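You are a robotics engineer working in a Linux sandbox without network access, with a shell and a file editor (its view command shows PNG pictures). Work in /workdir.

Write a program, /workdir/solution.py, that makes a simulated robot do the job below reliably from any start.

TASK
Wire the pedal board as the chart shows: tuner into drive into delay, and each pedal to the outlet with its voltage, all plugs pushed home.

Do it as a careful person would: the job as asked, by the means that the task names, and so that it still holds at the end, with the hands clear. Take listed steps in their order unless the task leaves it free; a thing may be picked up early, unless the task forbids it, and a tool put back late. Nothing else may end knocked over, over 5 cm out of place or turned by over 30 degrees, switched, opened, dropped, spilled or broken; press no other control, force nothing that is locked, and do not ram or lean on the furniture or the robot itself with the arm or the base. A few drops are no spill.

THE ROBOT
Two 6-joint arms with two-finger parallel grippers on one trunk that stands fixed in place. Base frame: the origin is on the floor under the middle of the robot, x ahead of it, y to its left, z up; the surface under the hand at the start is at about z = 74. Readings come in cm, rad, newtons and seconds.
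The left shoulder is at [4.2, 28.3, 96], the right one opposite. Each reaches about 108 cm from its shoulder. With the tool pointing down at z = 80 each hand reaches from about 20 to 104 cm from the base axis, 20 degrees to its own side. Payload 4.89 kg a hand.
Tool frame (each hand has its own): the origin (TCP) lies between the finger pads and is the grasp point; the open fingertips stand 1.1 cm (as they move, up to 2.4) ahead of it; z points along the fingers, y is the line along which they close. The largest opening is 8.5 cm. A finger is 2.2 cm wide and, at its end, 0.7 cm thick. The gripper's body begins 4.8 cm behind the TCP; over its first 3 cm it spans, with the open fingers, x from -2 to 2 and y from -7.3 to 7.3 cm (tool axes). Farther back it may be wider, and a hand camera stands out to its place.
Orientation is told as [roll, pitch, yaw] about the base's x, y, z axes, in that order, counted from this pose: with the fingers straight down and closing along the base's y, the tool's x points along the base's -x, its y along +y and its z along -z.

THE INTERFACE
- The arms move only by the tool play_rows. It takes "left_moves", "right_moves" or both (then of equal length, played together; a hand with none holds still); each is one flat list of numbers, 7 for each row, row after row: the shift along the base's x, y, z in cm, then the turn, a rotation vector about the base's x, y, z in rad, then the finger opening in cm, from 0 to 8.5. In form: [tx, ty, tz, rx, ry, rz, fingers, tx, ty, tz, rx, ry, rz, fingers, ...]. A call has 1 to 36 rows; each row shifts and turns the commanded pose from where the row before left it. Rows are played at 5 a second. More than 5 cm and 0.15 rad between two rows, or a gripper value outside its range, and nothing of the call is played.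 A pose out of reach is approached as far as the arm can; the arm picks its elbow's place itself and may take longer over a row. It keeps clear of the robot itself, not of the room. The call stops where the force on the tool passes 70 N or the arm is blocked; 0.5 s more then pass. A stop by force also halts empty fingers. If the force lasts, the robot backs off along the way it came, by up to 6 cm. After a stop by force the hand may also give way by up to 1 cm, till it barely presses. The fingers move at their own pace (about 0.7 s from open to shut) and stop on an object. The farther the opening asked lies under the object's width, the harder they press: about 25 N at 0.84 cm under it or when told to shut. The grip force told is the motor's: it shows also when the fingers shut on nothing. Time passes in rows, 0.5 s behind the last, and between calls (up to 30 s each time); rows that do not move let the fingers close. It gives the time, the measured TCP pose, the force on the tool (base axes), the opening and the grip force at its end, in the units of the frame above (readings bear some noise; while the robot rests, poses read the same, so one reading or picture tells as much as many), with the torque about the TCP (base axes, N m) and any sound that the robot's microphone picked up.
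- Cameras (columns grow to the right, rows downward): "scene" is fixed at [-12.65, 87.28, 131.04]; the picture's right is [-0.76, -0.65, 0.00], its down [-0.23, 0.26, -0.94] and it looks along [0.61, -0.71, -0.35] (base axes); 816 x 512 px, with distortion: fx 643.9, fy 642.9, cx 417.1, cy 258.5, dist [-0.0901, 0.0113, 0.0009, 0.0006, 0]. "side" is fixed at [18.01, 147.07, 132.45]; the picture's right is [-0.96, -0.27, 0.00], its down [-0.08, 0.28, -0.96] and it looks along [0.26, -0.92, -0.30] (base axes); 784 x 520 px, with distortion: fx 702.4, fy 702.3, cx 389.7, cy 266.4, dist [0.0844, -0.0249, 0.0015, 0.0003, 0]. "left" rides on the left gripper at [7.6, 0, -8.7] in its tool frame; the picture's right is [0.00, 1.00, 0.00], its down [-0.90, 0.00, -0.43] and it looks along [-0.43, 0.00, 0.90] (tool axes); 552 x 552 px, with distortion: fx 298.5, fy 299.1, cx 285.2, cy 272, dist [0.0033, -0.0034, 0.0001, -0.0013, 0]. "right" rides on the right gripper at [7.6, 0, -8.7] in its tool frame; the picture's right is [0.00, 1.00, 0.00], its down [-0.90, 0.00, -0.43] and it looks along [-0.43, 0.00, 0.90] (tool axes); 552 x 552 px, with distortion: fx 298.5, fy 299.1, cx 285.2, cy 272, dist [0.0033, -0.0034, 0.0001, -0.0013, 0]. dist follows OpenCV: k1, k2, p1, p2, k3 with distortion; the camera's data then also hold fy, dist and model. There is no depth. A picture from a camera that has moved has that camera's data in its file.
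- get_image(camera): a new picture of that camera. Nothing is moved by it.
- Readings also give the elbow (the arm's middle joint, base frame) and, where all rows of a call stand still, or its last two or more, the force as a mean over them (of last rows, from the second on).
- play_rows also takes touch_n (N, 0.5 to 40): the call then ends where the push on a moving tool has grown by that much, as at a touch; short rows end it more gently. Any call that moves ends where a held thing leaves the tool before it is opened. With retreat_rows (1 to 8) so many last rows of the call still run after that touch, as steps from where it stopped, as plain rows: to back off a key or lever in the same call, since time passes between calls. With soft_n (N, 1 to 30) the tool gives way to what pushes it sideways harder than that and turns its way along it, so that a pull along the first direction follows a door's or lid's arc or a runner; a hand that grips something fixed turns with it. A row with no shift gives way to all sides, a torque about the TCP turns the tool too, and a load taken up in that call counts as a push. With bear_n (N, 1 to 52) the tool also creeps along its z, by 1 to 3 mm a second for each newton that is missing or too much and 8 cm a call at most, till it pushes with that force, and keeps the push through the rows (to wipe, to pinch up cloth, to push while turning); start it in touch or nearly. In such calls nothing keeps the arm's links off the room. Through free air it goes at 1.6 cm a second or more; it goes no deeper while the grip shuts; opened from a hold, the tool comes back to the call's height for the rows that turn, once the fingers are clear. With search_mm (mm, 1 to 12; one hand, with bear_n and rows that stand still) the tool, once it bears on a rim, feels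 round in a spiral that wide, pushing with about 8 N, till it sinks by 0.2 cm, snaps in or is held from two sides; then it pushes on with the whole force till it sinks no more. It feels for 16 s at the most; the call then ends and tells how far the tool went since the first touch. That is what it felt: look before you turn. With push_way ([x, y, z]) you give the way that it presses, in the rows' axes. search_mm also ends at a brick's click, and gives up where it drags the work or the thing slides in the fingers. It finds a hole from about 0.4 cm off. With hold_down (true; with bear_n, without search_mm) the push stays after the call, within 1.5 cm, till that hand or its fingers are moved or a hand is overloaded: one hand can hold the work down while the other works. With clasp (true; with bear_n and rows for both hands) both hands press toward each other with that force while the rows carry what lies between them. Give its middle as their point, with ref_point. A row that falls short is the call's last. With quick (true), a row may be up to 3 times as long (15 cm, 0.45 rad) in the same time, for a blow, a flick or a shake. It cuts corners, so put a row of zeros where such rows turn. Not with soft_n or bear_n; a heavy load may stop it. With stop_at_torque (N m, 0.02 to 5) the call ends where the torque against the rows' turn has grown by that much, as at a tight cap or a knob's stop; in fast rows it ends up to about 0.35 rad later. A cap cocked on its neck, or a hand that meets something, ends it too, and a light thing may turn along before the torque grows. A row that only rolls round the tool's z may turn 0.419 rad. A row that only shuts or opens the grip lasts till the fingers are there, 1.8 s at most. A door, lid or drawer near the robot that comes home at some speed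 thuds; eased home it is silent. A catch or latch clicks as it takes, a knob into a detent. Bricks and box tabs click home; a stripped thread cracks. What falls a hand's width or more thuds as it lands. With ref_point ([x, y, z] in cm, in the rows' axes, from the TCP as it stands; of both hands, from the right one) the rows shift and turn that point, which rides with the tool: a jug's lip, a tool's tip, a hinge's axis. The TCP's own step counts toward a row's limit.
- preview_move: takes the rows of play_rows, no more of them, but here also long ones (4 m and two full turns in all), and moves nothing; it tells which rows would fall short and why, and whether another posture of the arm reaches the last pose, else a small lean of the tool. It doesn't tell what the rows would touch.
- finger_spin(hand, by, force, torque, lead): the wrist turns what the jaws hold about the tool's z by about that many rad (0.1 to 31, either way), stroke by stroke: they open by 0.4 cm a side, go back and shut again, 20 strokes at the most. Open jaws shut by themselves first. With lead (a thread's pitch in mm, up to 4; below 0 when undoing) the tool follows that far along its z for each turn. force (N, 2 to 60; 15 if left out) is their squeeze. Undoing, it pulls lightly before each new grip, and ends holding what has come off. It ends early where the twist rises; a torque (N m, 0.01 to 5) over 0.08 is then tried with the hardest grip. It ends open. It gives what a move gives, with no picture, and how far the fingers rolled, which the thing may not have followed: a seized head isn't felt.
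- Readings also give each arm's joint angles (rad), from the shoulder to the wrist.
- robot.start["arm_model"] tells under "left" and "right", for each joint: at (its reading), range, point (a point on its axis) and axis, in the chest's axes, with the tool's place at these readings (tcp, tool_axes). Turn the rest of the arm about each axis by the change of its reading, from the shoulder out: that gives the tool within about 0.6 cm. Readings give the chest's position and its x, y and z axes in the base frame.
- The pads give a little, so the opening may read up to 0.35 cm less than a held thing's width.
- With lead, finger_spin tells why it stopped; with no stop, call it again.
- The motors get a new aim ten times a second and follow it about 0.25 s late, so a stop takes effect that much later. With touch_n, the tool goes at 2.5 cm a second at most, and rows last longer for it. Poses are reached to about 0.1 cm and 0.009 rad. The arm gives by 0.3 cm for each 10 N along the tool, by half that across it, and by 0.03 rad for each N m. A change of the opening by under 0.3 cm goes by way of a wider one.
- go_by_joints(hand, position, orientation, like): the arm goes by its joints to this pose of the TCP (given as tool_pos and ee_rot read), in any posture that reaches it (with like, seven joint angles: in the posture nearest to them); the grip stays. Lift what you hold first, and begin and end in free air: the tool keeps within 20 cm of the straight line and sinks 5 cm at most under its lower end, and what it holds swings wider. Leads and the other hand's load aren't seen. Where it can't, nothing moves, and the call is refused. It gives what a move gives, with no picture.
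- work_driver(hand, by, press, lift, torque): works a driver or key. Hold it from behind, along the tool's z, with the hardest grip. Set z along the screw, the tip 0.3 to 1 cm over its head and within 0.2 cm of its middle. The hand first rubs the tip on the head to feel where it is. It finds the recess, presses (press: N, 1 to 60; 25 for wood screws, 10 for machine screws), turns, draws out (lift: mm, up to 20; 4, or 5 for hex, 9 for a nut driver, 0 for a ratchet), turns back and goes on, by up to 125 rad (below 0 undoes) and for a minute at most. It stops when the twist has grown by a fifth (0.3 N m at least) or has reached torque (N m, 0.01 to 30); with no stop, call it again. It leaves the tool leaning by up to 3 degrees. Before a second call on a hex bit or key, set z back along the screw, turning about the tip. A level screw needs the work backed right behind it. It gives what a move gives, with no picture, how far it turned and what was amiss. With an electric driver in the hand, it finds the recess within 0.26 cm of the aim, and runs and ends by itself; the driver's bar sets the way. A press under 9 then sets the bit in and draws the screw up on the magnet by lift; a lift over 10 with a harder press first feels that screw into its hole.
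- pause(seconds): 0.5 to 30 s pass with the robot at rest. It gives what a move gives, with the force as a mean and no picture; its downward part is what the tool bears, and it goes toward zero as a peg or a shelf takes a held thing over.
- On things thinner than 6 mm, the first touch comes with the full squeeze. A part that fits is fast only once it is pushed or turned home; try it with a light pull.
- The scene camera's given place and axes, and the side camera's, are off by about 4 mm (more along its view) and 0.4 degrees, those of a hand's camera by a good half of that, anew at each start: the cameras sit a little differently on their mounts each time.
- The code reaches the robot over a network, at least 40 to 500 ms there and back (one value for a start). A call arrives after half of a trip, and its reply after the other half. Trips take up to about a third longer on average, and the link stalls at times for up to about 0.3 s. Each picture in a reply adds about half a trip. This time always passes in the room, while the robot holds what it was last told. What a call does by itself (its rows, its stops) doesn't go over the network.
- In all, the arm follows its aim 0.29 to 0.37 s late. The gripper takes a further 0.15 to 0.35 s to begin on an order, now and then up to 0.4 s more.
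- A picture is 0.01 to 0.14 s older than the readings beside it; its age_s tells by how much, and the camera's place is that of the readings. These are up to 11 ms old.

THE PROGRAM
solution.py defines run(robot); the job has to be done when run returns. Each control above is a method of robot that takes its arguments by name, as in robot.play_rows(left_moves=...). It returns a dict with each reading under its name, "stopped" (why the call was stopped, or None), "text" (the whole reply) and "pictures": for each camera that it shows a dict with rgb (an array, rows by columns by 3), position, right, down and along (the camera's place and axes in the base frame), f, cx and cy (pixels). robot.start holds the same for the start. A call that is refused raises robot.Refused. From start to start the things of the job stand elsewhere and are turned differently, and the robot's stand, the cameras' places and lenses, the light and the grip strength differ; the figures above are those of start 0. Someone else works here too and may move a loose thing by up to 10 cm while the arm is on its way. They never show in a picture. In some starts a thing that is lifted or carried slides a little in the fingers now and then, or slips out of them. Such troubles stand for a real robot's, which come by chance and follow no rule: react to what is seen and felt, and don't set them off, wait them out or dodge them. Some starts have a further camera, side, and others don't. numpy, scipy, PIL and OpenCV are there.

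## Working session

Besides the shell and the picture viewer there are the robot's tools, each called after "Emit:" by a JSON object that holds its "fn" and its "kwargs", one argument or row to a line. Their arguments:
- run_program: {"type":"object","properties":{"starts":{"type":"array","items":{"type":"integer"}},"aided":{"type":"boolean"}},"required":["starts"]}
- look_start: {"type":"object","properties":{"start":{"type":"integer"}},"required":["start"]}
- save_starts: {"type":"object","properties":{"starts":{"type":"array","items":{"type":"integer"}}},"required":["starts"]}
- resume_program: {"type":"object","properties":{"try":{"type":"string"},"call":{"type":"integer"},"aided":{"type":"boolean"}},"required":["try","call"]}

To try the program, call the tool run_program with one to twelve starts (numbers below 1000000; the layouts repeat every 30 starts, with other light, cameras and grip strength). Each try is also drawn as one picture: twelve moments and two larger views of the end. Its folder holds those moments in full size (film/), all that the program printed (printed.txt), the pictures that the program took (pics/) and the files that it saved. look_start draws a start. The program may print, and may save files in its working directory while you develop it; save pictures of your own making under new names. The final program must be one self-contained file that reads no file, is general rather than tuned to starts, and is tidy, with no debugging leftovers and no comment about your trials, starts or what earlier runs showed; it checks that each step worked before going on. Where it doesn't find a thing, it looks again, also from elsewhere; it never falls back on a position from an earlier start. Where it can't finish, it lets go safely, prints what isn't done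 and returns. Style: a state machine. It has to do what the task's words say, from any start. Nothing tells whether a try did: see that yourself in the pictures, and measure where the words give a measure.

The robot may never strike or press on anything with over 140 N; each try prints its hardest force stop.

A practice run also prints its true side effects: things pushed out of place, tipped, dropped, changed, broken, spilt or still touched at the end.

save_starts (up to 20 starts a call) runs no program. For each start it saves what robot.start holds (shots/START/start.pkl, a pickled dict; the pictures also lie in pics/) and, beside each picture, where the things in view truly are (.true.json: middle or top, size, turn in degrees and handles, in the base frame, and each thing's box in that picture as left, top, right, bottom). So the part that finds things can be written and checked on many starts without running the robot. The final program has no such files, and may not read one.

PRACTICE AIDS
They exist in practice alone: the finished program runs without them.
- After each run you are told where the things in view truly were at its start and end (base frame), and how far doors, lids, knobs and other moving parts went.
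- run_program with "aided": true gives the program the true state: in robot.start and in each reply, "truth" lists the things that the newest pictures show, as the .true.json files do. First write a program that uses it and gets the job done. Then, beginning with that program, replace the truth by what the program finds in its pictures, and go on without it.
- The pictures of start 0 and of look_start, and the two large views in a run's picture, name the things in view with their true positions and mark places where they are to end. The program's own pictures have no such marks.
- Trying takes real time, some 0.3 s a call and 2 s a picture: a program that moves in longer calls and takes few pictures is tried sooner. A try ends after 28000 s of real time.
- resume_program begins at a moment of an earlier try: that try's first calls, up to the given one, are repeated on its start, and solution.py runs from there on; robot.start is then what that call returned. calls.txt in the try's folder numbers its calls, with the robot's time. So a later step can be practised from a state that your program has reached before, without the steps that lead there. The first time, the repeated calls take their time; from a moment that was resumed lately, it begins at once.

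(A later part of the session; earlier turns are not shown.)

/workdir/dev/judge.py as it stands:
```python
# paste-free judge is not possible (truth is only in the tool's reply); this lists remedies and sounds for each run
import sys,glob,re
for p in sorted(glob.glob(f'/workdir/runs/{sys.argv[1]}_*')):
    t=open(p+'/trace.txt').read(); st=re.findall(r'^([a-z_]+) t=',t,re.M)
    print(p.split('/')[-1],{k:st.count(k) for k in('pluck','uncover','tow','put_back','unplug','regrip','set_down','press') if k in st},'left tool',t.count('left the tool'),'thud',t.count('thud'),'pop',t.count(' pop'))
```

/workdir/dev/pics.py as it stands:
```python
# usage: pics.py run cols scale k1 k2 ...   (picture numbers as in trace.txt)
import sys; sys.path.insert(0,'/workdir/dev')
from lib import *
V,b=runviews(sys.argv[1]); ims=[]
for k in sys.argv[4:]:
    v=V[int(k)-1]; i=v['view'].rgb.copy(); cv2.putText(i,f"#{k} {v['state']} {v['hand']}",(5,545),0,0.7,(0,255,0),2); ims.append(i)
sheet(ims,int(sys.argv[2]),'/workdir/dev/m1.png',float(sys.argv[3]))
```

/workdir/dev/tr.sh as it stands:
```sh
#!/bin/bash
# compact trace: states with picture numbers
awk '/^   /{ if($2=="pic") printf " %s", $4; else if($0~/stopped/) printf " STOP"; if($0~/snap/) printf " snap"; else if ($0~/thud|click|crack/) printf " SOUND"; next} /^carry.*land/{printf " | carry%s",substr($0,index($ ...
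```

Emit:
{"fn": "run_program", "kwargs": {
  "starts": [120,121,122,123,124,125,126,127,128,129,130,131]
}}

```text
start 120: the program ran to its end; ended at 517 s after 186 calls; force stops 0; side effects: none; picture: runs/021_start120/film.png
truly, at the start (base frame, cm): red patch lead middle [49.1, 3.3, 74.3]; jack plug middle [59.0, 11.4, 74.7], turned -73.0 degrees; jack plug middle [61.9, 2.2, 74.7], turned -73.0 degrees; blue patch lead middle [47.7, -23.5, 74.3]; jack plug middle [59.8, -19.3, 74.7], turned -92.0 degrees; jack plug middle [59.4, -28.9, 74.7], turned -92.0 degrees; power lead middle [56.1, 25.0, 74.2]; power plug middle [65.8, 31.9, 74.6], turned -78.0 degrees; power plug middle [67.7, 22.5, 74.6], turned -78.0 degrees; power lead middle [52.3, -9.5, 74.2]; power plug middle [62.6, -3.5, 74.6], turned -84.0 degrees; power plug middle [63.6, -13.0, 74.6], turned -84.0 degrees; power lead middle [50.8, -44.7, 74.2]; power plug middle [56.4, -34.3, 74.6], turned -52.0 degrees; power plug middle [62.3, -41.9, 74.6], turned -52.0 degrees
truly, at the end (base frame, cm): red patch lead middle [59.0, 4.8, 75.7]; jack plug middle [70.7, 8.0, 77.4], turned -90.0 degrees; jack plug middle [70.7, 1.8, 77.4], turned -90.0 degrees; blue patch lead middle [59.9, -13.9, 75.7]; jack plug middle [70.7, -4.2, 77.4], turned -90.0 degrees; jack plug middle [70.7, -23.8, 77.4], turned -90.0 degrees; power lead middle [60.4, -0.1, 76.5]; power plug middle [70.1, 11.0, 77.4], turned -90.0 degrees; power plug middle [70.1, -11.0, 77.4], turned -90.0 degrees; power lead middle [59.7, -9.8, 75.9]; power plug middle [70.1, -17.0, 77.4], turned 90.0 degrees; power plug middle [70.1, -1.2, 77.4], turned -90.0 degrees; power lead middle [59.5, -20.1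, 75.6]; power plug middle [70.1, -14.0, 77.4], turned -90.0 degrees; power plug middle [70.1, -26.8, 77.4], turned -90.0 degrees
All ten plugs are home.
517.1 {'lay_out': 3}

start 121: the program ran to its end; ended at 596 s after 186 calls; force stops 0; side effects: none; picture: runs/021_start121/film.png
truly, at the start (base frame, cm): red patch lead middle [50.2, 16.0, 74.3]; jack plug middle [62.1, 20.8, 74.7], turned -90.0 degrees; jack plug middle [62.1, 11.1, 74.7], turned -90.0 degrees; blue patch lead middle [53.0, -0.9, 74.4]; jack plug middle [65.1, 3.0, 74.7], turned -94.0 degrees; jack plug middle [64.4, -6.7, 74.7], turned -94.0 degrees; power lead middle [55.4, 31.0, 74.2]; power plug middle [63.2, 40.0, 74.6], turned -65.0 degrees; power plug middle [67.3, 31.3, 74.6], turned -65.0 degrees; power lead middle [49.5, -5.8, 74.2]; power plug middle [60.4, -1.0, 74.6], turned -89.0 degrees; power plug middle [60.3, -10.6, 74.6], turned -90.0 degrees; power lead middle [53.8, -32.1, 74.2]; power plug middle [60.2, -22.1, 74.6], turned -56.0 degrees; power plug middle [65.5, -30.1, 74.6], turned -56.0 degrees
truly, at the end (base frame, cm): red patch lead middle [59.0, 14.8, 75.7]; jack plug middle [70.7, 18.0, 77.4], turned -90.0 degrees; jack plug middle [70.7, 11.8, 77.4], turned -90.0 degrees; blue patch lead middle [59.9, -4.2, 75.7]; jack plug middle [70.7, 5.8, 77.4], turned -90.0 degrees; jack plug middle [70.7, -13.8, 77.4], turned -90.0 degrees; power lead middle [60.4, 9.9, 76.2]; power plug middle [70.1, 21.0, 77.4], turned -90.0 degrees; power plug middle [70.1, -1.0, 77.4], turned -90.0 degrees; power lead middle [59.9, 1.3, 75.4]; power plug middle [70.1, 8.8, 77.4], turned -90.0 degrees; power plug middle [70.1, -7.0, 77.4],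 turned -90.0 degrees; power lead middle [59.5, -10.1, 75.7]; power plug middle [70.1, -4.0, 77.4], turned -90.0 degrees; power plug middle [70.1, -16.8, 77.4], turned -90.0 degrees
All ten plugs are home.
596.2 {'lay_out': 3}

start 122: the program ran to its end; ended at 589 s after 201 calls; force stops 0; side effects: none; picture: runs/021_start122/film.png
truly, at the start (base frame, cm): red patch lead middle [58.0, 17.3, 74.3]; jack plug middle [70.3, 20.9, 74.7], turned -96.0 degrees; jack plug middle [69.3, 11.3, 74.7], turned -96.0 degrees; blue patch lead middle [51.1, -5.8, 74.4]; jack plug middle [61.2, 1.8, 74.7], turned -77.0 degrees; jack plug middle [63.8, -7.4, 74.7], turned -74.0 degrees; power lead middle [65.6, 42.0, 74.2]; power plug middle [77.3, 40.0, 74.6], turned -123.0 degrees; power plug middle [72.1, 32.0, 74.6], turned -123.0 degrees; power lead middle [53.4, 3.2, 74.2]; power plug middle [64.8, 6.4, 74.6], turned -97.0 degrees; power plug middle [63.4, -3.1, 74.6], turned -94.0 degrees; power lead middle [52.7, -21.8, 74.2]; power plug middle [61.7, -14.1, 74.6], turned -73.0 degrees; power plug middle [64.5, -23.3, 74.6], turned -73.0 degrees
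truly, at the end (base frame, cm): red patch lead middle [64.0, 14.8, 75.7]; jack plug middle [75.7, 18.0, 77.4], turned -90.0 degrees; jack plug middle [75.7, 11.8, 77.4], turned -90.0 degrees; blue patch lead middle [64.7, -4.0, 76.2]; jack plug middle [75.7, 5.8, 77.4], turned -90.0 degrees; jack plug middle [75.7, -13.8, 77.4], turned -90.0 degrees; power lead middle [65.4, 9.8, 76.4]; power plug middle [75.1, 21.0, 77.4], turned -90.0 degrees; power plug middle [75.1, -1.0, 77.4], turned -90.0 degrees; power lead middle [64.8, 1.7, 76.1]; power plug middle [75.1, -7.0, 77.4], turned -90.0 degrees; power plug middle [75.1, 8.8, 77.4], turned 90.0 degrees; power lead middle [64.5, -10.4, 75.9]; power plug middle [75.1, -4.0, 77.4], turned -90.0 degrees; power plug middle [75.1, -16.8, 77.4], turned -90.0 degrees
All ten plugs are home.
589.0 {'lay_out': 4, 'put_back': 1}

start 123: the program ran to its end; ended at 582 s after 190 calls; force stops 0; side effects: none; picture: runs/021_start123/film.png
truly, at the start (base frame, cm): red patch lead middle [50.2, 10.8, 74.4]; jack plug middle [63.0, 11.8, 74.7], turned -108.0 degrees; jack plug middle [60.0, 2.7, 74.7], turned -105.0 degrees; blue patch lead middle [52.4, -16.8, 74.3]; jack plug middle [62.1, -8.4, 74.7], turned -71.0 degrees; jack plug middle [65.2, -17.5, 74.7], turned -71.0 degrees; power lead middle [62.2, 40.9, 74.2]; power plug middle [73.9, 42.6, 74.6], turned -106.0 degrees; power plug middle [71.3, 33.3, 74.6], turned -106.0 degrees; power lead middle [50.8, 1.1, 74.2]; power plug middle [61.2, 6.9, 74.6], turned -87.0 degrees; power plug middle [62.1, -2.7, 74.6], turned -85.0 degrees; power lead middle [64.0, -29.0, 74.2]; power plug middle [75.9, -28.4, 74.6], turned -111.0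 degrees; power plug middle [72.5, -37.3, 74.6], turned -111.0 degrees
truly, at the end (base frame, cm): red patch lead middle [59.0, 15.0, 75.7]; jack plug middle [70.7, 18.0, 77.4], turned -90.0 degrees; jack plug middle [70.7, 11.8, 77.4], turned -90.0 degrees; blue patch lead middle [59.9, -3.9, 75.7]; jack plug middle [70.7, 5.8, 77.4], turned -90.0 degrees; jack plug middle [70.7, -13.8, 77.4], turned -90.0 degrees; power lead middle [60.4, 9.9, 76.3]; power plug middle [70.1, 21.0, 77.4], turned -90.0 degrees; power plug middle [70.1, -1.0, 77.4], turned -90.0 degrees; power lead middle [59.8, 0.2, 75.8]; power plug middle [70.1, -7.0, 77.4], turned 90.0 degrees; power plug middle [70.1, 8.8, 77.4], turned -90.0 degrees; power lead middle [59.5, -10.1, 75.7]; power plug middle [70.1, -4.0, 77.4], turned -90.0 degrees; power plug middle [70.1, -16.8, 77.4], turned -90.0 degrees
All ten plugs are home.
581.6 {'lay_out': 3}

start 124: the program ran to its end; ended at 592 s after 186 calls; force stops 0; side effects: none; picture: runs/021_start124/film.png
truly, at the start (base frame, cm): red patch lead middle [66.5, 4.6, 74.4]; jack plug middle [76.9, 12.0, 74.7], turned -77.0 degrees; jack plug middle [79.2, 2.6, 74.7], turned -77.0 degrees; blue patch lead middle [66.8, -13.8, 74.3]; jack plug middle [78.5, -8.6, 74.7], turned -88.0 degrees; jack plug middle [78.8, -18.2, 74.7], turned -88.0 degrees; power lead middle [56.3, 16.1, 73.7]; power plug middle [61.7, 26.7, 74.6], turned -52.0 degrees; power plug middle [67.7, 19.2, 74.6], turned -52.0 degrees; power lead middle [66.6, 2.5, 74.2]; power plug middle [77.6, 6.8, 74.6], turned -92.0 degrees; power plug middle [77.2, -2.8, 74.6], turned -92.0 degrees; power lead middle [62.7, -32.4, 74.2]; power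 plug middle [70.6, -23.5, 74.6], turned -66.0 degrees; power plug middle [74.6, -32.2, 74.6], turned -66.0 degrees
truly, at the end (base frame, cm): red patch lead middle [74.0, 14.9, 75.7]; jack plug middle [85.7, 18.0, 77.4], turned -90.0 degrees; jack plug middle [85.7, 11.8, 77.4], turned -90.0 degrees; blue patch lead middle [74.9, -3.9, 75.7]; jack plug middle [85.7, 5.8, 77.4], turned -90.0 degrees; jack plug middle [85.7, -13.8, 77.4], turned -90.0 degrees; power lead middle [75.4, 9.9, 76.2]; power plug middle [85.1, 21.0, 77.4], turned -90.0 degrees; power plug middle [85.1, -1.0, 77.4], turned -90.0 degrees; power lead middle [74.7, 1.0, 75.5]; power plug middle [85.1, 8.8, 77.4], turned -90.0 degrees; power plug middle [85.1, -7.0, 77.4], turned -90.0 degrees; power lead middle [74.5, -10.1, 75.6]; power plug middle [85.1, -4.0, 77.4], turned -90.0 degrees; power plug middle [85.1, -16.8, 77.4], turned -90.0 degrees
All ten plugs are home.
591.8 {'lay_out': 3}

start 125: the program ran to its end; ended at 550 s after 186 calls; force stops 0; side effects: none; picture: runs/021_start125/film.png
truly, at the start (base frame, cm): red patch lead middle [49.2, 10.4, 74.3]; jack plug middle [61.8, 12.2, 74.7], turned -103.0 degrees; jack plug middle [59.6, 2.9, 74.7], turned -103.0 degrees; blue patch lead middle [55.1, -8.1, 74.4]; jack plug middle [67.9, -7.9, 74.7], turned -110.0 degrees; jack plug middle [64.5, -16.9, 74.7], turned -111.0 degrees; power lead middle [60.0, 36.0, 74.2]; power plug middle [71.9, 35.8, 74.6], turned -115.0 degrees; power plug middle [67.8, 27.1, 74.6], turned -115.0 degrees; power lead middle [58.2, -7.7, 74.2]; power plug middle [69.0, -2.6, 74.6], turned -89.0 degrees; power plug middle [69.2, -12.2, 74.6], turned -89.0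 degrees; power lead middle [50.1, -27.0, 74.2]; power plug middle [61.6, -24.2, 74.6], turned -100.0 degrees; power plug middle [59.9, -33.6, 74.6], turned -100.0 degrees
truly, at the end (base frame, cm): red patch lead middle [64.0, 14.8, 75.7]; jack plug middle [75.7, 18.0, 77.4], turned -90.0 degrees; jack plug middle [75.7, 11.8, 77.4], turned -90.0 degrees; blue patch lead middle [64.9, -3.8, 75.7]; jack plug middle [75.7, 5.8, 77.4], turned -90.0 degrees; jack plug middle [75.7, -13.8, 77.4], turned -90.0 degrees; power lead middle [65.4, 9.9, 76.2]; power plug middle [75.1, 21.0, 77.4], turned -90.0 degrees; power plug middle [75.1, -1.0, 77.4], turned -90.0 degrees; power lead middle [64.7, 1.1, 75.6]; power plug middle [75.1, 8.8, 77.4], turned -90.0 degrees; power plug middle [75.1, -7.0, 77.4], turned -90.0 degrees; power lead middle [64.5, -10.1, 75.7]; power plug middle [75.1, -4.0, 77.4], turned -90.0 degrees; power plug middle [75.1, -16.8, 77.4], turned -90.0 degrees
All ten plugs are home.
549.5 {'lay_out': 3}

start 126: the program ran to its end; ended at 839 s after 345 calls; force stops 0; side effects: none; picture: runs/021_start126/film.png
truly, at the start (base frame, cm): red patch lead middle [47.0, -1.0, 74.4]; jack plug middle [59.0, 3.4, 74.7], turned -92.0 degrees; jack plug middle [58.6, -6.2, 74.7], turned -91.0 degrees; blue patch lead middle [46.9, -18.1, 74.5]; jack plug middle [59.7, -17.9, 74.7], turned -111.0 degrees; jack plug middle [56.3, -26.8, 74.7], turned -111.0 degrees; power lead middle [48.1, 22.6, 74.2]; power plug middle [58.5, 28.2, 74.6], turned -85.0 degrees; power plug middle [59.3, 18.7, 74.6], turned -85.0 degrees; power lead middle [48.2, -10.1, 74.2]; power plug middle [57.0, -2.1, 74.6], turned -74.0 degrees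; power plug middle [59.9, -11.3, 74.6], turned -72.0 degrees; power lead middle [54.1, -23.2, 74.2]; power plug middle [65.9, -23.0, 74.6], turned -113.0 degrees; power plug middle [62.3, -31.8, 74.6], turned -113.0 degrees
truly, at the end (base frame, cm): red patch lead middle [59.0, 5.1, 75.7]; jack plug middle [70.7, 8.0, 77.4], turned -90.0 degrees; jack plug middle [70.7, 1.8, 77.4], turned -90.0 degrees; blue patch lead middle [53.2, -4.1, 75.3]; jack plug middle [70.7, -4.2, 77.4], turned -90.0 degrees; jack plug middle [47.7, -18.2, 74.7], turned -177.0 degrees; power lead middle [48.1, 22.6, 74.2]; power plug middle [58.5, 28.2, 74.6], turned -85.0 degrees; power plug middle [59.3, 18.7, 74.6], turned -85.0 degrees; power lead middle [52.1, -5.3, 74.2]; power plug middle [65.7, -2.6, 74.6], turned -95.0 degrees; power plug middle [58.8, -7.5, 74.6], turned -58.0 degrees; power lead middle [54.2, -7.1, 74.6]; power plug middle [49.3, -15.9, 74.6], turned 37.0 degrees; power plug middle [61.5, -18.1, 74.6], turned -6.0 degrees
Not done: no plug is home in drive out, delay in, drive 18V, supply 18V, supply 12V, delay 12V, tuner 9V, supply 9V.
839.2 {'regrip': 3, 'set_down': 3, 'put_back': 1, 'uncover': 8, 'tow': 8, 'verify': 1}

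start 127: the program ran to its end; ended at 637 s after 198 calls; force stops 0; side effects: none; picture: runs/021_start127/film.png
truly, at the start (base frame, cm): red patch lead middle [50.5, 17.1, 74.3]; jack plug middle [62.9, 20.2, 74.7], turned -98.0 degrees; jack plug middle [61.6, 10.7, 74.7], turned -98.0 degrees; blue patch lead middle [57.9, -18.8, 74.3]; jack plug middle [66.4, -9.2, 74.7], turned -64.0 degrees; jack plug middle [70.7, -17.8, 74.7], turned -63.0 degrees; power lead middle [65.3, 36.7, 74.2]; power plug middle [76.0, 42.0, 74.6], turned -88.0 degrees; power plug middle [76.4, 32.4, 74.6], turned -88.0 degrees; power lead middle [58.1, 3.9, 74.2]; power plug middle [69.7, 6.6, 74.6], turned -101.0 degrees; power plug middle [67.9, -2.8, 74.6], turned -101.0 degrees; power lead middle [63.9, -34.7, 74.2]; power plug middle [72.3, -26.3, 74.6], turned -69.0 degrees; power plug middle [75.8, -35.3, 74.6], turned -69.0 degrees
truly, at the end (base frame, cm): red patch lead middle [64.0, 15.1, 75.8]; jack plug middle [75.7, 18.0, 77.4], turned -90.0 degrees; jack plug middle [75.7, 11.8, 77.4], turned -90.0 degrees; blue patch lead middle [64.9, -3.9, 75.7]; jack plug middle [75.7, 5.8, 77.4], turned -90.0 degrees; jack plug middle [75.7, -13.8, 77.4], turned -90.0 degrees; power lead middle [65.4, 10.2, 76.6]; power plug middle [75.1, -1.0, 77.4], turned -90.0 degrees; power plug middle [75.1, 21.0, 77.4], turned -90.0 degrees; power lead middle [64.7, 0.2, 76.0]; power plug middle [75.1, -7.0, 77.4], turned 89.0 degrees; power plug middle [75.1, 8.8, 77.4], turned -90.0 degrees; power lead middle [64.5, -10.1, 75.7]; power plug middle [75.1, -4.0, 77.4], turned -90.0 degrees; power plug middle [75.1, -16.8, 77.4], turned -90.0 degrees
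All ten plugs are home.
637.1 {'pluck': 1, 'set_down': 1, 'lay_out': 3}

start 128: the program ran to its end; ended at 593 s after 202 calls; force stops 0; side effects: none; picture: runs/021_start128/film.png
truly, at the start (base frame, cm): red patch lead middle [48.0, 16.8, 74.3]; jack plug middle [59.5, 21.4, 74.7], turned -85.0 degrees; jack plug middle [60.3, 11.9, 74.7], turned -85.0 degrees; blue patch lead middle [45.5, -6.0, 74.3]; jack plug middle [58.0, -8.1, 74.7], turned -122.0 degrees; jack plug middle [53.0, -16.3, 74.7], turned -122.0 degrees; power lead middle [34.8, 23.2, 73.5]; power plug middle [44.9, 29.2, 74.6], turned -83.0 degrees; power plug middle [46.1, 19.9, 74.6], turned -82.0 degrees; power lead middle [49.1, 5.9, 74.2]; power plug middle [60.8, 8.2, 74.6], turned -103.0 degrees; power plug middle [58.6, -1.2, 74.6], turned -103.0 degrees; power lead middle [47.6, -31.8, 74.2]; power plug middle [57.4, -25.2, 74.6], turned -80.0 degrees; power plug middle [59.2, -34.6, 74.6], turned -80.0 degrees
truly, at the end (base frame, cm): red patch lead middle [54.0, 16.4, 75.9]; jack plug middle [65.7, 18.0, 77.4], turned -90.0 degrees; jack plug middle [65.7, 11.8, 77.4], turned -90.0 degrees; blue patch lead middle [54.9, -3.8, 75.7]; jack plug middle [65.7, 5.8, 77.4], turned -90.0 degrees; jack plug middle [65.7, -13.8, 77.4], turned -90.0 degrees; power lead middle [55.4, 10.4, 76.6]; power plug middle [65.1, -1.0, 77.4], turned -90.0 degrees; power plug middle [65.1, 21.0, 77.4], turned 90.0 degrees; power lead middle [54.7, 0.1, 76.1]; power plug middle [65.1, -7.0, 77.4], turned 90.0 degrees; power plug middle [65.1, 8.8, 77.4], turned -90.0 degrees; power lead middle [54.5, -10.2, 75.7]; power plug middle [65.1, -4.0, 77.4], turned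 -90.0 degrees; power plug middle [65.1, -16.8, 77.4], turned -90.0 degrees
All ten plugs are home.
593.0 {'regrip': 1, 'set_down': 1, 'lay_out': 3}

start 129: the program ran to its end; ended at 607 s after 225 calls; force stops 0; side effects: none; picture: runs/021_start129/film.png
truly, at the start (base frame, cm): red patch lead middle [58.6, 19.6, 74.3]; jack plug middle [71.2, 21.4, 74.7], turned -104.0 degrees; jack plug middle [69.0, 12.1, 74.7], turned -104.0 degrees; blue patch lead middle [57.8, -10.7, 74.3]; jack plug middle [70.1, -7.5, 74.7], turned -98.0 degrees; jack plug middle [68.9, -17.0, 74.7], turned -98.0 degrees; power lead middle [60.5, 30.0, 74.2]; power plug middle [71.1, 35.3, 74.6], turned -88.0 degrees; power plug middle [71.5, 25.7, 74.6], turned -88.0 degrees; power lead middle [60.3, 2.2, 74.2]; power plug middle [71.2, 6.8, 74.6], turned -91.0 degrees; power plug middle [71.1, -2.8, 74.6], turned -91.0 degrees; power lead middle [52.7, -23.4, 74.0]; power plug middle [59.2, -13.5, 74.6], turned -57.0 degrees; power plug middle [64.4, -21.4, 74.6], turned -57.0 degrees
truly, at the end (base frame, cm): red patch lead middle [69.0, 14.8, 75.7]; jack plug middle [80.7, 18.0, 77.4], turned -90.0 degrees; jack plug middle [80.7, 11.8, 77.4], turned -90.0 degrees; blue patch lead middle [69.9, -3.9, 75.6]; jack plug middle [80.7, 5.8, 77.4], turned -90.0 degrees; jack plug middle [80.7, -13.8, 77.4], turned -90.0 degrees; power lead middle [70.4, 9.9, 76.3]; power plug middle [80.1, 21.0, 77.4], turned -90.0 degrees; power plug middle [80.1, -1.0, 77.4], turned -90.0 degrees; power lead middle [69.8, 0.5, 75.6]; power plug middle [80.1, 8.8, 77.4], turned -90.0 degrees; power plug middle [80.1, -7.0, 77.4], turned -90.0 degrees; power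 lead middle [69.5, -10.8, 76.3]; power plug middle [80.1, -16.8, 77.4], turned 90.0 degrees; power plug middle [80.1, -4.0, 77.4], turned -90.0 degrees
All ten plugs are home.
606.9 {'regrip': 2, 'set_down': 2, 'lay_out': 4, 'put_back': 1}

start 130: the program ran to its end; ended at 616 s after 225 calls; force stops 0; side effects: none; picture: runs/021_start130/film.png
truly, at the start (base frame, cm): red patch lead middle [46.9, 12.0, 74.4]; jack plug middle [56.6, 21.0, 74.7], turned -68.0 degrees; jack plug middle [59.5, 11.2, 74.7], turned -69.0 degrees; blue patch lead middle [41.8, -0.7, 74.1]; jack plug middle [54.3, 1.9, 74.7], turned -100.0 degrees; jack plug middle [52.7, -7.4, 74.7], turned -100.0 degrees; power lead middle [56.3, 23.7, 74.2]; power plug middle [67.3, 28.3, 74.6], turned -91.0 degrees; power plug middle [67.1, 18.7, 74.6], turned -91.0 degrees; power lead middle [52.5, 4.4, 74.2]; power plug middle [64.2, 6.1, 74.6], turned -105.0 degrees; power plug middle [61.7, -3.1, 74.6], turned -105.0 degrees; power lead middle [54.1, -13.3, 74.2]; power plug middle [66.5, -13.6, 74.6], turned -121.0 degrees; power plug middle [61.5, -21.8, 74.6], turned -121.0 degrees; wiring chart middle [100.1, 0.2, 87.3], turned -86.0 degrees
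truly, at the end (base frame, cm): red patch lead middle [59.0, 14.7, 75.8]; jack plug middle [70.7, 18.0, 77.4], turned -90.0 degrees; jack plug middle [70.7, 11.8, 77.4], turned -90.0 degrees; blue patch lead middle [59.9, -3.7, 75.7]; jack plug middle [70.7, 5.8, 77.4], turned -90.0 degrees; jack plug middle [70.7, -13.8, 77.4], turned -90.0 degrees; power lead middle [60.5, 10.6, 76.4]; power plug middle [70.1, -1.0, 77.4], turned -90.0 degrees; power plug middle [70.1, 21.0, 77.4], turned 90.0 degrees; power lead middle [59.8, 0.4, 75.5]; power plug middle [70.1, 8.8, 77.4], turned -90.0 degrees; power plug middle [70.1, -7.0, 77.4], turned -90.0 degrees; power lead middle [59.7, -10.3, 76.7]; power plug middle [70.1, -16.8, 77.4], turned 90.0 degrees; power plug middle [70.1, -4.0, 77.4], turned -90.0 degrees
All ten plugs are home.
615.6 {'pluck': 1, 'set_down': 2, 'lay_out': 3}

start 131: the program ran to its end; ended at 546 s after 188 calls; force stops 0; side effects: none; picture: runs/021_start131/film.png
truly, at the start (base frame, cm): red patch lead middle [51.4, 15.1, 74.3]; jack plug middle [61.9, 22.3, 74.7], turned -77.0 degrees; jack plug middle [64.0, 12.9, 74.7], turned -77.0 degrees; blue patch lead middle [55.3, -6.8, 74.4]; jack plug middle [65.0, 1.5, 74.7], turned -72.0 degrees; jack plug middle [68.0, -7.7, 74.7], turned -72.0 degrees; power lead middle [71.2, 33.9, 74.2]; power plug middle [77.1, 44.2, 74.6], turned -54.0 degrees; power plug middle [82.8, 36.5, 74.6], turned -54.0 degrees; power lead middle [53.0, -0.2, 74.2]; power plug middle [62.8, 6.4, 74.6], turned -79.0 degrees; power plug middle [64.6, -3.0, 74.6], turned -79.0 degrees; power lead middle [55.5, -19.5, 74.2]; power plug middle [66.2, -14.4, 74.6], turned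 -88.0 degrees; power plug middle [66.5, -24.0, 74.6], turned -88.0 degrees
truly, at the end (base frame, cm): red patch lead middle [64.0, 14.8, 75.7]; jack plug middle [75.7, 18.0, 77.4], turned -90.0 degrees; jack plug middle [75.7, 11.8, 77.4], turned -90.0 degrees; blue patch lead middle [64.9, -4.1, 75.7]; jack plug middle [75.7, 5.8, 77.4], turned -90.0 degrees; jack plug middle [75.7, -13.8, 77.4], turned -90.0 degrees; power lead middle [65.4, 9.9, 76.3]; power plug middle [75.1, 21.0, 77.4], turned -90.0 degrees; power plug middle [75.1, -1.0, 77.4], turned -90.0 degrees; power lead middle [64.9, 0.3, 75.5]; power plug middle [75.1, 8.8, 77.4], turned -90.0 degrees; power plug middle [75.1, -7.0, 77.4], turned -90.0 degrees; power lead middle [64.5, -10.8, 76.4]; power plug middle [75.1, -16.8, 77.4], turned 90.0 degrees; power plug middle [75.1, -4.0, 77.4], turned -90.0 degrees
All ten plugs are home.
546.1 {'lay_out': 3}
```

```bash
cd /workdir; python3 dev/judge.py 021; dev/tr.sh 021_start126 | cut -c1-330
```

```text
021_start120 {} left tool 0 thud 0 pop 0
021_start121 {} left tool 0 thud 0 pop 0
021_start122 {'put_back': 1} left tool 0 thud 0 pop 0
021_start123 {} left tool 0 thud 0 pop 0
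021_start124 {} left tool 0 thud 0 pop 0
021_start125 {} left tool 0 thud 0 pop 0
021_start126 {'uncover': 8, 'tow': 8, 'put_back': 1, 'regrip': 3, 'set_down': 3} left tool 1 thud 0 pop 0
021_start127 {'pluck': 1, 'set_down': 1} left tool 0 thud 0 pop 0
021_start128 {'regrip': 1, 'set_down': 1} left tool 0 thud 0 pop 0
021_start129 {'put_back': 1, 'regrip': 2, 'set_down': 2} left tool 1 thud 1 pop 0
021_start130 {'pluck': 1, 'set_down': 2} left tool 0 thud 0 pop 0
021_start131 {} left tool 0 thud 0 pop 0
 | find_board t=0  #1 #2 | find_sockets t=2.0  #3 | measure_sockets t=5.6  #4 #5 #6 #7 #8 #9 #10 #11
choose t=34.2  #12 | inspect  tuner out red [59.9 3.3] yaw -0.03 sc 0.93 sure 1.0 #13 | grasp | carry #14 | regrip | set_down
choose t=70.4  #15 | inspect  tuner out red [62.5 8.1] yaw 0.03 sc 0.89 sure 1.0 #16 | grasp | carry #17 | insert seat -0.06 drop 1.76 snap | release | ## tuner out: home
choose t=104.1  #18 | inspect  drive in red [59.5 -6.9] yaw -0.44 sc 0.88 sure 4.8 #19 | grasp | carry #20 | insert seat -0.12 drop 1.79 snap | release | ## drive in: home
choose t=140.8  #21 | inspect  delay in blue [ 57.2 -27.1] yaw -0.36 sc 0.98 sure 1.0 #22 | grasp | carry #23 | insert seat -0.04 drop 1.77 STOP | regrip | set_down | put_back
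choose t=174.7  #24 | inspect  drive out blue [ 61.3 -17.2] yaw -0.14 sc 0.86 sure 1.0 #25 | grasp | carry #26 | regrip | set_down
choose t=209.7  #27 | inspect  drive out blue [62.8 -4.6] yaw 0.27 sc 0.86 sure 1.0 #28 | grasp | carry #29 | insert seat -0.10 drop 1.77 snap | release | ## drive out: home
choose t=242.7  #30 | inspect  delay in blue [ 66.1 -24.9] yaw -0.54 sc 0.79 sure 3.4 #31 | uncover #32
choose t=271.9  #33 | inspect  delay in blue [ 64.4 -23.4] yaw -0.91 sc 0.83 sure 4.6 #34 | uncover #35
choose t=301.9  #36 | inspect  delay in blue [ 63.8 -21.6] yaw -0.95 sc 0.82 sure 4.4 #37 | tow #38 STOP STOP
choose t=332.1  #39 | inspect  delay in blue [ 66.6 -32.8] yaw -0.98 sc 0.80 sure 4.4 #40 | uncover #41
choose t=362.0  #42 | inspect  delay in blue [ 64.1 -28.7] yaw -1.24 sc 0.82 sure 4.4 #43 | grasp STOP
choose t=380.0  #44 | inspect  delay in blue [ 64.2 -28.6] yaw -1.24 sc 0.84 sure 4.5 #45 | tow #46 STOP
choose t=411.2  #47 | inspect  delay in blue [ 54.7 -23.1] yaw -1.03 sc 0.99 sure 4.8 #48 | uncover #49
choose t=446.6  #50 | inspect  delay in blue [ 54.7 -23.2] yaw -1.15 sc 0.98 sure 4.8 #51 | grasp STOP
choose t=464.9  #52 | inspect  delay in blue [ 54.7 -23.2] yaw -1.16 sc 0.99 sure 4.9 #53 | tow #54 STOP
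choose t=487.8  #55 | inspect  delay in blue [ 54.6 -23.2] yaw -1.16 sc 0.99 sure 4.8 #56 | uncover #57
choose t=522.3  #58 | inspect  delay in blue [ 54.7 -23.3] yaw -1.42 sc 0.92 sure 4.8 #59 | grasp STOP
choose t=540.5  #60 | inspect  delay in blue [ 54.8 -23.3] yaw -1.40 sc 0.94 sure 4.8 #61 | tow #62
choose t=571.0  #63 | inspect  delay in blue [ 46.5 -21.5] yaw -1.50 sc 0.94 sure 4.8 #64 | uncover #65
choose t=604.9  #66 | inspect  delay in blue [ 47.1 -20.2] yaw -1.80 sc 0.90 sure 4.8 #67 | grasp STOP
choose t=623.5  #68 | inspect  delay in blue [ 47.1 -20.4] yaw -1.78 sc 0.89 sure 4.8 #69 | tow #70
choose t=655.6  #71 | inspect  delay in blue [ 58.8 -16.4] yaw -1.30 sc 0.86 sure 4.1 #72 | uncover | tow #73
choose t=690.0  #74 | inspect  delay in blue [ 46.9 -24.4] yaw -1.69 sc 0.96 sure 4.8 #75 | grasp STOP
choose t=709.0  #76 | inspect  delay in blue [ 46.8 -24.4] yaw -1.71 sc 0.96 sure 4.8 #77 | tow #78 STOP
choose t=741.0  #79 | inspect  delay in blue [ 58.6 -29.2] yaw -1.46 sc 0.92 sure 4.8 #80 | uncover #81
choose t=774.9  #82 | inspect  delay in blue [ 58.5 -29.2] yaw -1.46 sc 0.90 sure 4.7 #83 | grasp STOP
choose t=793.0  #84 | inspect  delay in blue [ 58.5 -29.2] yaw -1.46 sc 0.92 sure 4.7 #85 | tow #86 STOP
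choose t=825.4  | check t=825.4  #87 #88 | verify t=832.2 drive out blue [71.4 -4.2] yaw 0.00 sc 0.00 sure 1.0 #89
choose t=834.2  | check t=834.2  #90 | finish t=836.0  | ## Not done: no plug is home in drive out, delay in, drive 18V, supply 18V, supply 12V, delay 12V, tuner 9V, supply 9V.
```

```bash
cd /workdir; python3 dev/pics.py 021_start126 4 0.85 21 22 23 24 30 31 34 37 43 48 51 59; sed -n '/^inspect t=14/,/^choose t=174/p' runs/021_start126/trace.txt | cut -c1-200; awk '/^grasp/{p=1} /^choose/{p=0} p' runs/021_start126/trace.txt | grep -B2 -A3 stopped | cut -c1-180 | tail -42
```

```text
inspect t=143.2 delay in blue [ 57.2 -27.1] yaw -0.36 sc 0.98 sure 1.0
   68 l [51.31, 36.18, 101.94] 0.00 F[-0.4, -0.7, -0.8] w8.5 | r [57.31, -27.22, 86.85] -0.36 F[-0.2, 0.6, -1.1] w8.52  
   69 pic right #22 
grasp t=148.4 delay in blue [ 57.2 -27.1] yaw -0.36 sc 0.99 sure 1.0
   70 r [55.4, -26.63, 82.99] -0.36 F[0.04, 0.12, -0.19] w2.16  
   71 r [55.38, -26.41, 76.41] -0.36 F[0.26, -0.2, 0.12] w2.16  
   72 r [55.39, -26.41, 76.42] -0.36 F[0.6, 0.5, 0.7] w1.4  
carry t=158.1 delay in blue [ 57.2 -27.1] yaw -0.36 sc 0.99 sure 1.0
   73 r [57.0, -23.88, 81.93] -0.00 F[0.4, 0.5, -0.3] w1.4  
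   74 pic right #23 
insert t=162.7 delay in blue [ 57.2 -27.1] yaw -0.36 sc 0.99 sure 1.0 seat -0.04 drop 1.77
   75 r [65.3, -23.88, 79.02] -0.00 F[0.8, 0.0, -0.1] w0.0  
   76 r [65.29, -23.88, 79.04] -0.00 F[0.3, -0.3, -0.2] w0.0  stopped in row 1 (right hand): the held thing left the tool; the commanded pose is now the measured one
   77 r [63.8, -23.82, 78.98] -0.00 F[0.0, 0.0, 0.5] w0.0  
regrip t=168.0 delay in blue [ 57.2 -27.1] yaw -0.36 sc 0.99 sure 1.0
set_down t=168.0 delay in blue [ 57.2 -27.1] yaw -0.36 sc 0.99 sure 1.0
   78 r [63.74, -23.88, 82.06] -0.00 F[0.7, -0.6, 0.2] w0.0  
put_back t=170.5 delay in blue [ 57.2 -27.1] yaw -0.36 sc 0.99 sure 1.0
   79 r [63.75, -23.88, 82.06] -0.00 F[0.0, -0.5, 0.3] w0.0  
   80 r [63.74, -23.87, 82.06] -0.00 F[-0.7, -0.1, 0.8] w2.48  
   81 r [63.69, -23.86, 83.94] -0.00 F[-1.3, -0.7, 0.0] w2.48  
choose t=174.7 
insert t=162.7 delay in blue [ 57.2 -27.1] yaw -0.36 sc 0.99 sure 1.0 seat -0.04 drop 1.77
   75 r [65.3, -23.88, 79.02] -0.00 F[0.8, 0.0, -0.1] w0.0  
   76 r [65.29, -23.88, 79.04] -0.00 F[0.3, -0.3, -0.2] w0.0  stopped in row 1 (right hand): the held thing left the tool; the commanded pose is now the measured one
   77 r [63.8, -23.82, 78.98] -0.00 F[0.0, 0.0, 0.5] w0.0  
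regrip t=168.0 delay in blue [ 57.2 -27.1] yaw -0.36 sc 0.99 sure 1.0
set_down t=168.0 delay in blue [ 57.2 -27.1] yaw -0.36 sc 0.99 sure 1.0
--
grasp t=370.1 delay in blue [ 64.1 -28.6] yaw -1.25 sc 0.95 sure 4.4
   163 r [63.41, -26.89, 82.99] -1.25 F[0.14, 0.06, -0.19] w2.21  
   164 r [63.59, -26.8, 77.52] -1.25 F[-0.2, 0.3, 2.4] w2.16  stopped in row 14 (right hand): the force on the tool changed by as much as was asked; the commanded pose now lies on 
   165 r [63.57, -26.85, 77.52] -1.25 F[-0.8, 0.4, 0.6] w2.16  
   166 r [63.42, -26.79, 83.87] -1.25 F[-0.2, -0.5, -0.5] w2.22  
grasp t=455.1 delay in blue [ 54.7 -23.3] yaw -1.15 sc 0.97 sure 4.8
   195 r [53.88, -21.37, 83.02] -1.15 F[0.21, 0.11, -0.06] w2.09  
   196 r [54.06, -21.52, 77.52] -1.15 F[0.7, 0.3, 0.4] w2.11  stopped in row 14 (right hand): the force on the tool changed by as much as was asked; the commanded pose now lies on 
   197 r [54.07, -21.51, 77.53] -1.15 F[0.6, 0.2, 3.7] w2.11  
   198 r [53.97, -21.43, 83.9] -1.15 F[0.3, -0.1, 0.5] w2.07  
grasp t=530.8 delay in blue [ 54.7 -23.3] yaw -1.40 sc 0.93 sure 4.8
   225 r [54.49, -21.42, 83.06] -1.40 F[0.3, 0.25, -0.35] w2.09  
   226 r [54.61, -21.38, 77.54] -1.40 F[-2.0, 0.7, 2.8] w2.09  stopped in row 15 (right hand): the force on the tool changed by as much as was asked; the commanded pose now lies on
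   227 r [54.63, -21.4, 77.54] -1.40 F[0.4, -0.1, 0.3] w2.09  
   228 r [54.69, -21.37, 83.87] -1.40 F[-0.7, -0.4, 0.2] w2.09  
grasp t=613.6 delay in blue [ 47.  -20.4] yaw -1.80 sc 0.94 sure 4.8
   257 r [47.56, -18.47, 82.95] -1.80 F[0.33, 0.36, 0.05] w2.13  
   258 r [47.57, -18.53, 77.52] -1.80 F[-0.1, 0.4, 0.2] w2.13  stopped in row 14 (right hand): the force on the tool changed by as much as was asked; the commanded pose now lies on
   259 r [47.58, -18.54, 77.52] -1.80 F[-0.57, 0.66, 0.92] w2.13  
   260 r [47.51, -18.49, 83.96] -1.80 F[-0.6, -0.6, -0.2] w2.13  
grasp t=699.2 delay in blue [ 46.9 -24.4] yaw -1.69 sc 0.95 sure 4.8
   289 r [47.27, -22.59, 83.09] -1.70 F[0.43, 0.25, -0.37] w2.12  
   290 r [47.21, -22.42, 77.56] -1.70 F[-0.7, 0.5, 2.5] w2.12  stopped in row 14 (right hand): the force on the tool changed by as much as was asked; the commanded pose now lies on
   291 r [47.2, -22.43, 77.58] -1.70 F[0.1, -1.0, 0.0] w2.12  
   292 r [47.19, -22.44, 84.01] -1.70 F[1.0, -0.6, -0.6] w2.12  
grasp t=783.0 delay in blue [ 58.4 -29.1] yaw -1.46 sc 0.95 sure 4.7
   321 r [58.35, -27.22, 82.69] -1.47 F[0.32, 0.23, -0.02] w2.15  
   322 r [58.43, -27.17, 77.47] -1.46 F[-0.1, 0.4, 1.1] w2.15  stopped in row 14 (right hand): the force on the tool changed by as much as was asked; the commanded pose now lies on
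   323 r [58.43, -27.18, 77.49] -1.46 F[0.7, 0.7, 1.0] w2.15  
   324 r [58.53, -27.23, 83.96] -1.46 F[-1.1, 0.9, -0.2] w2.15  
```

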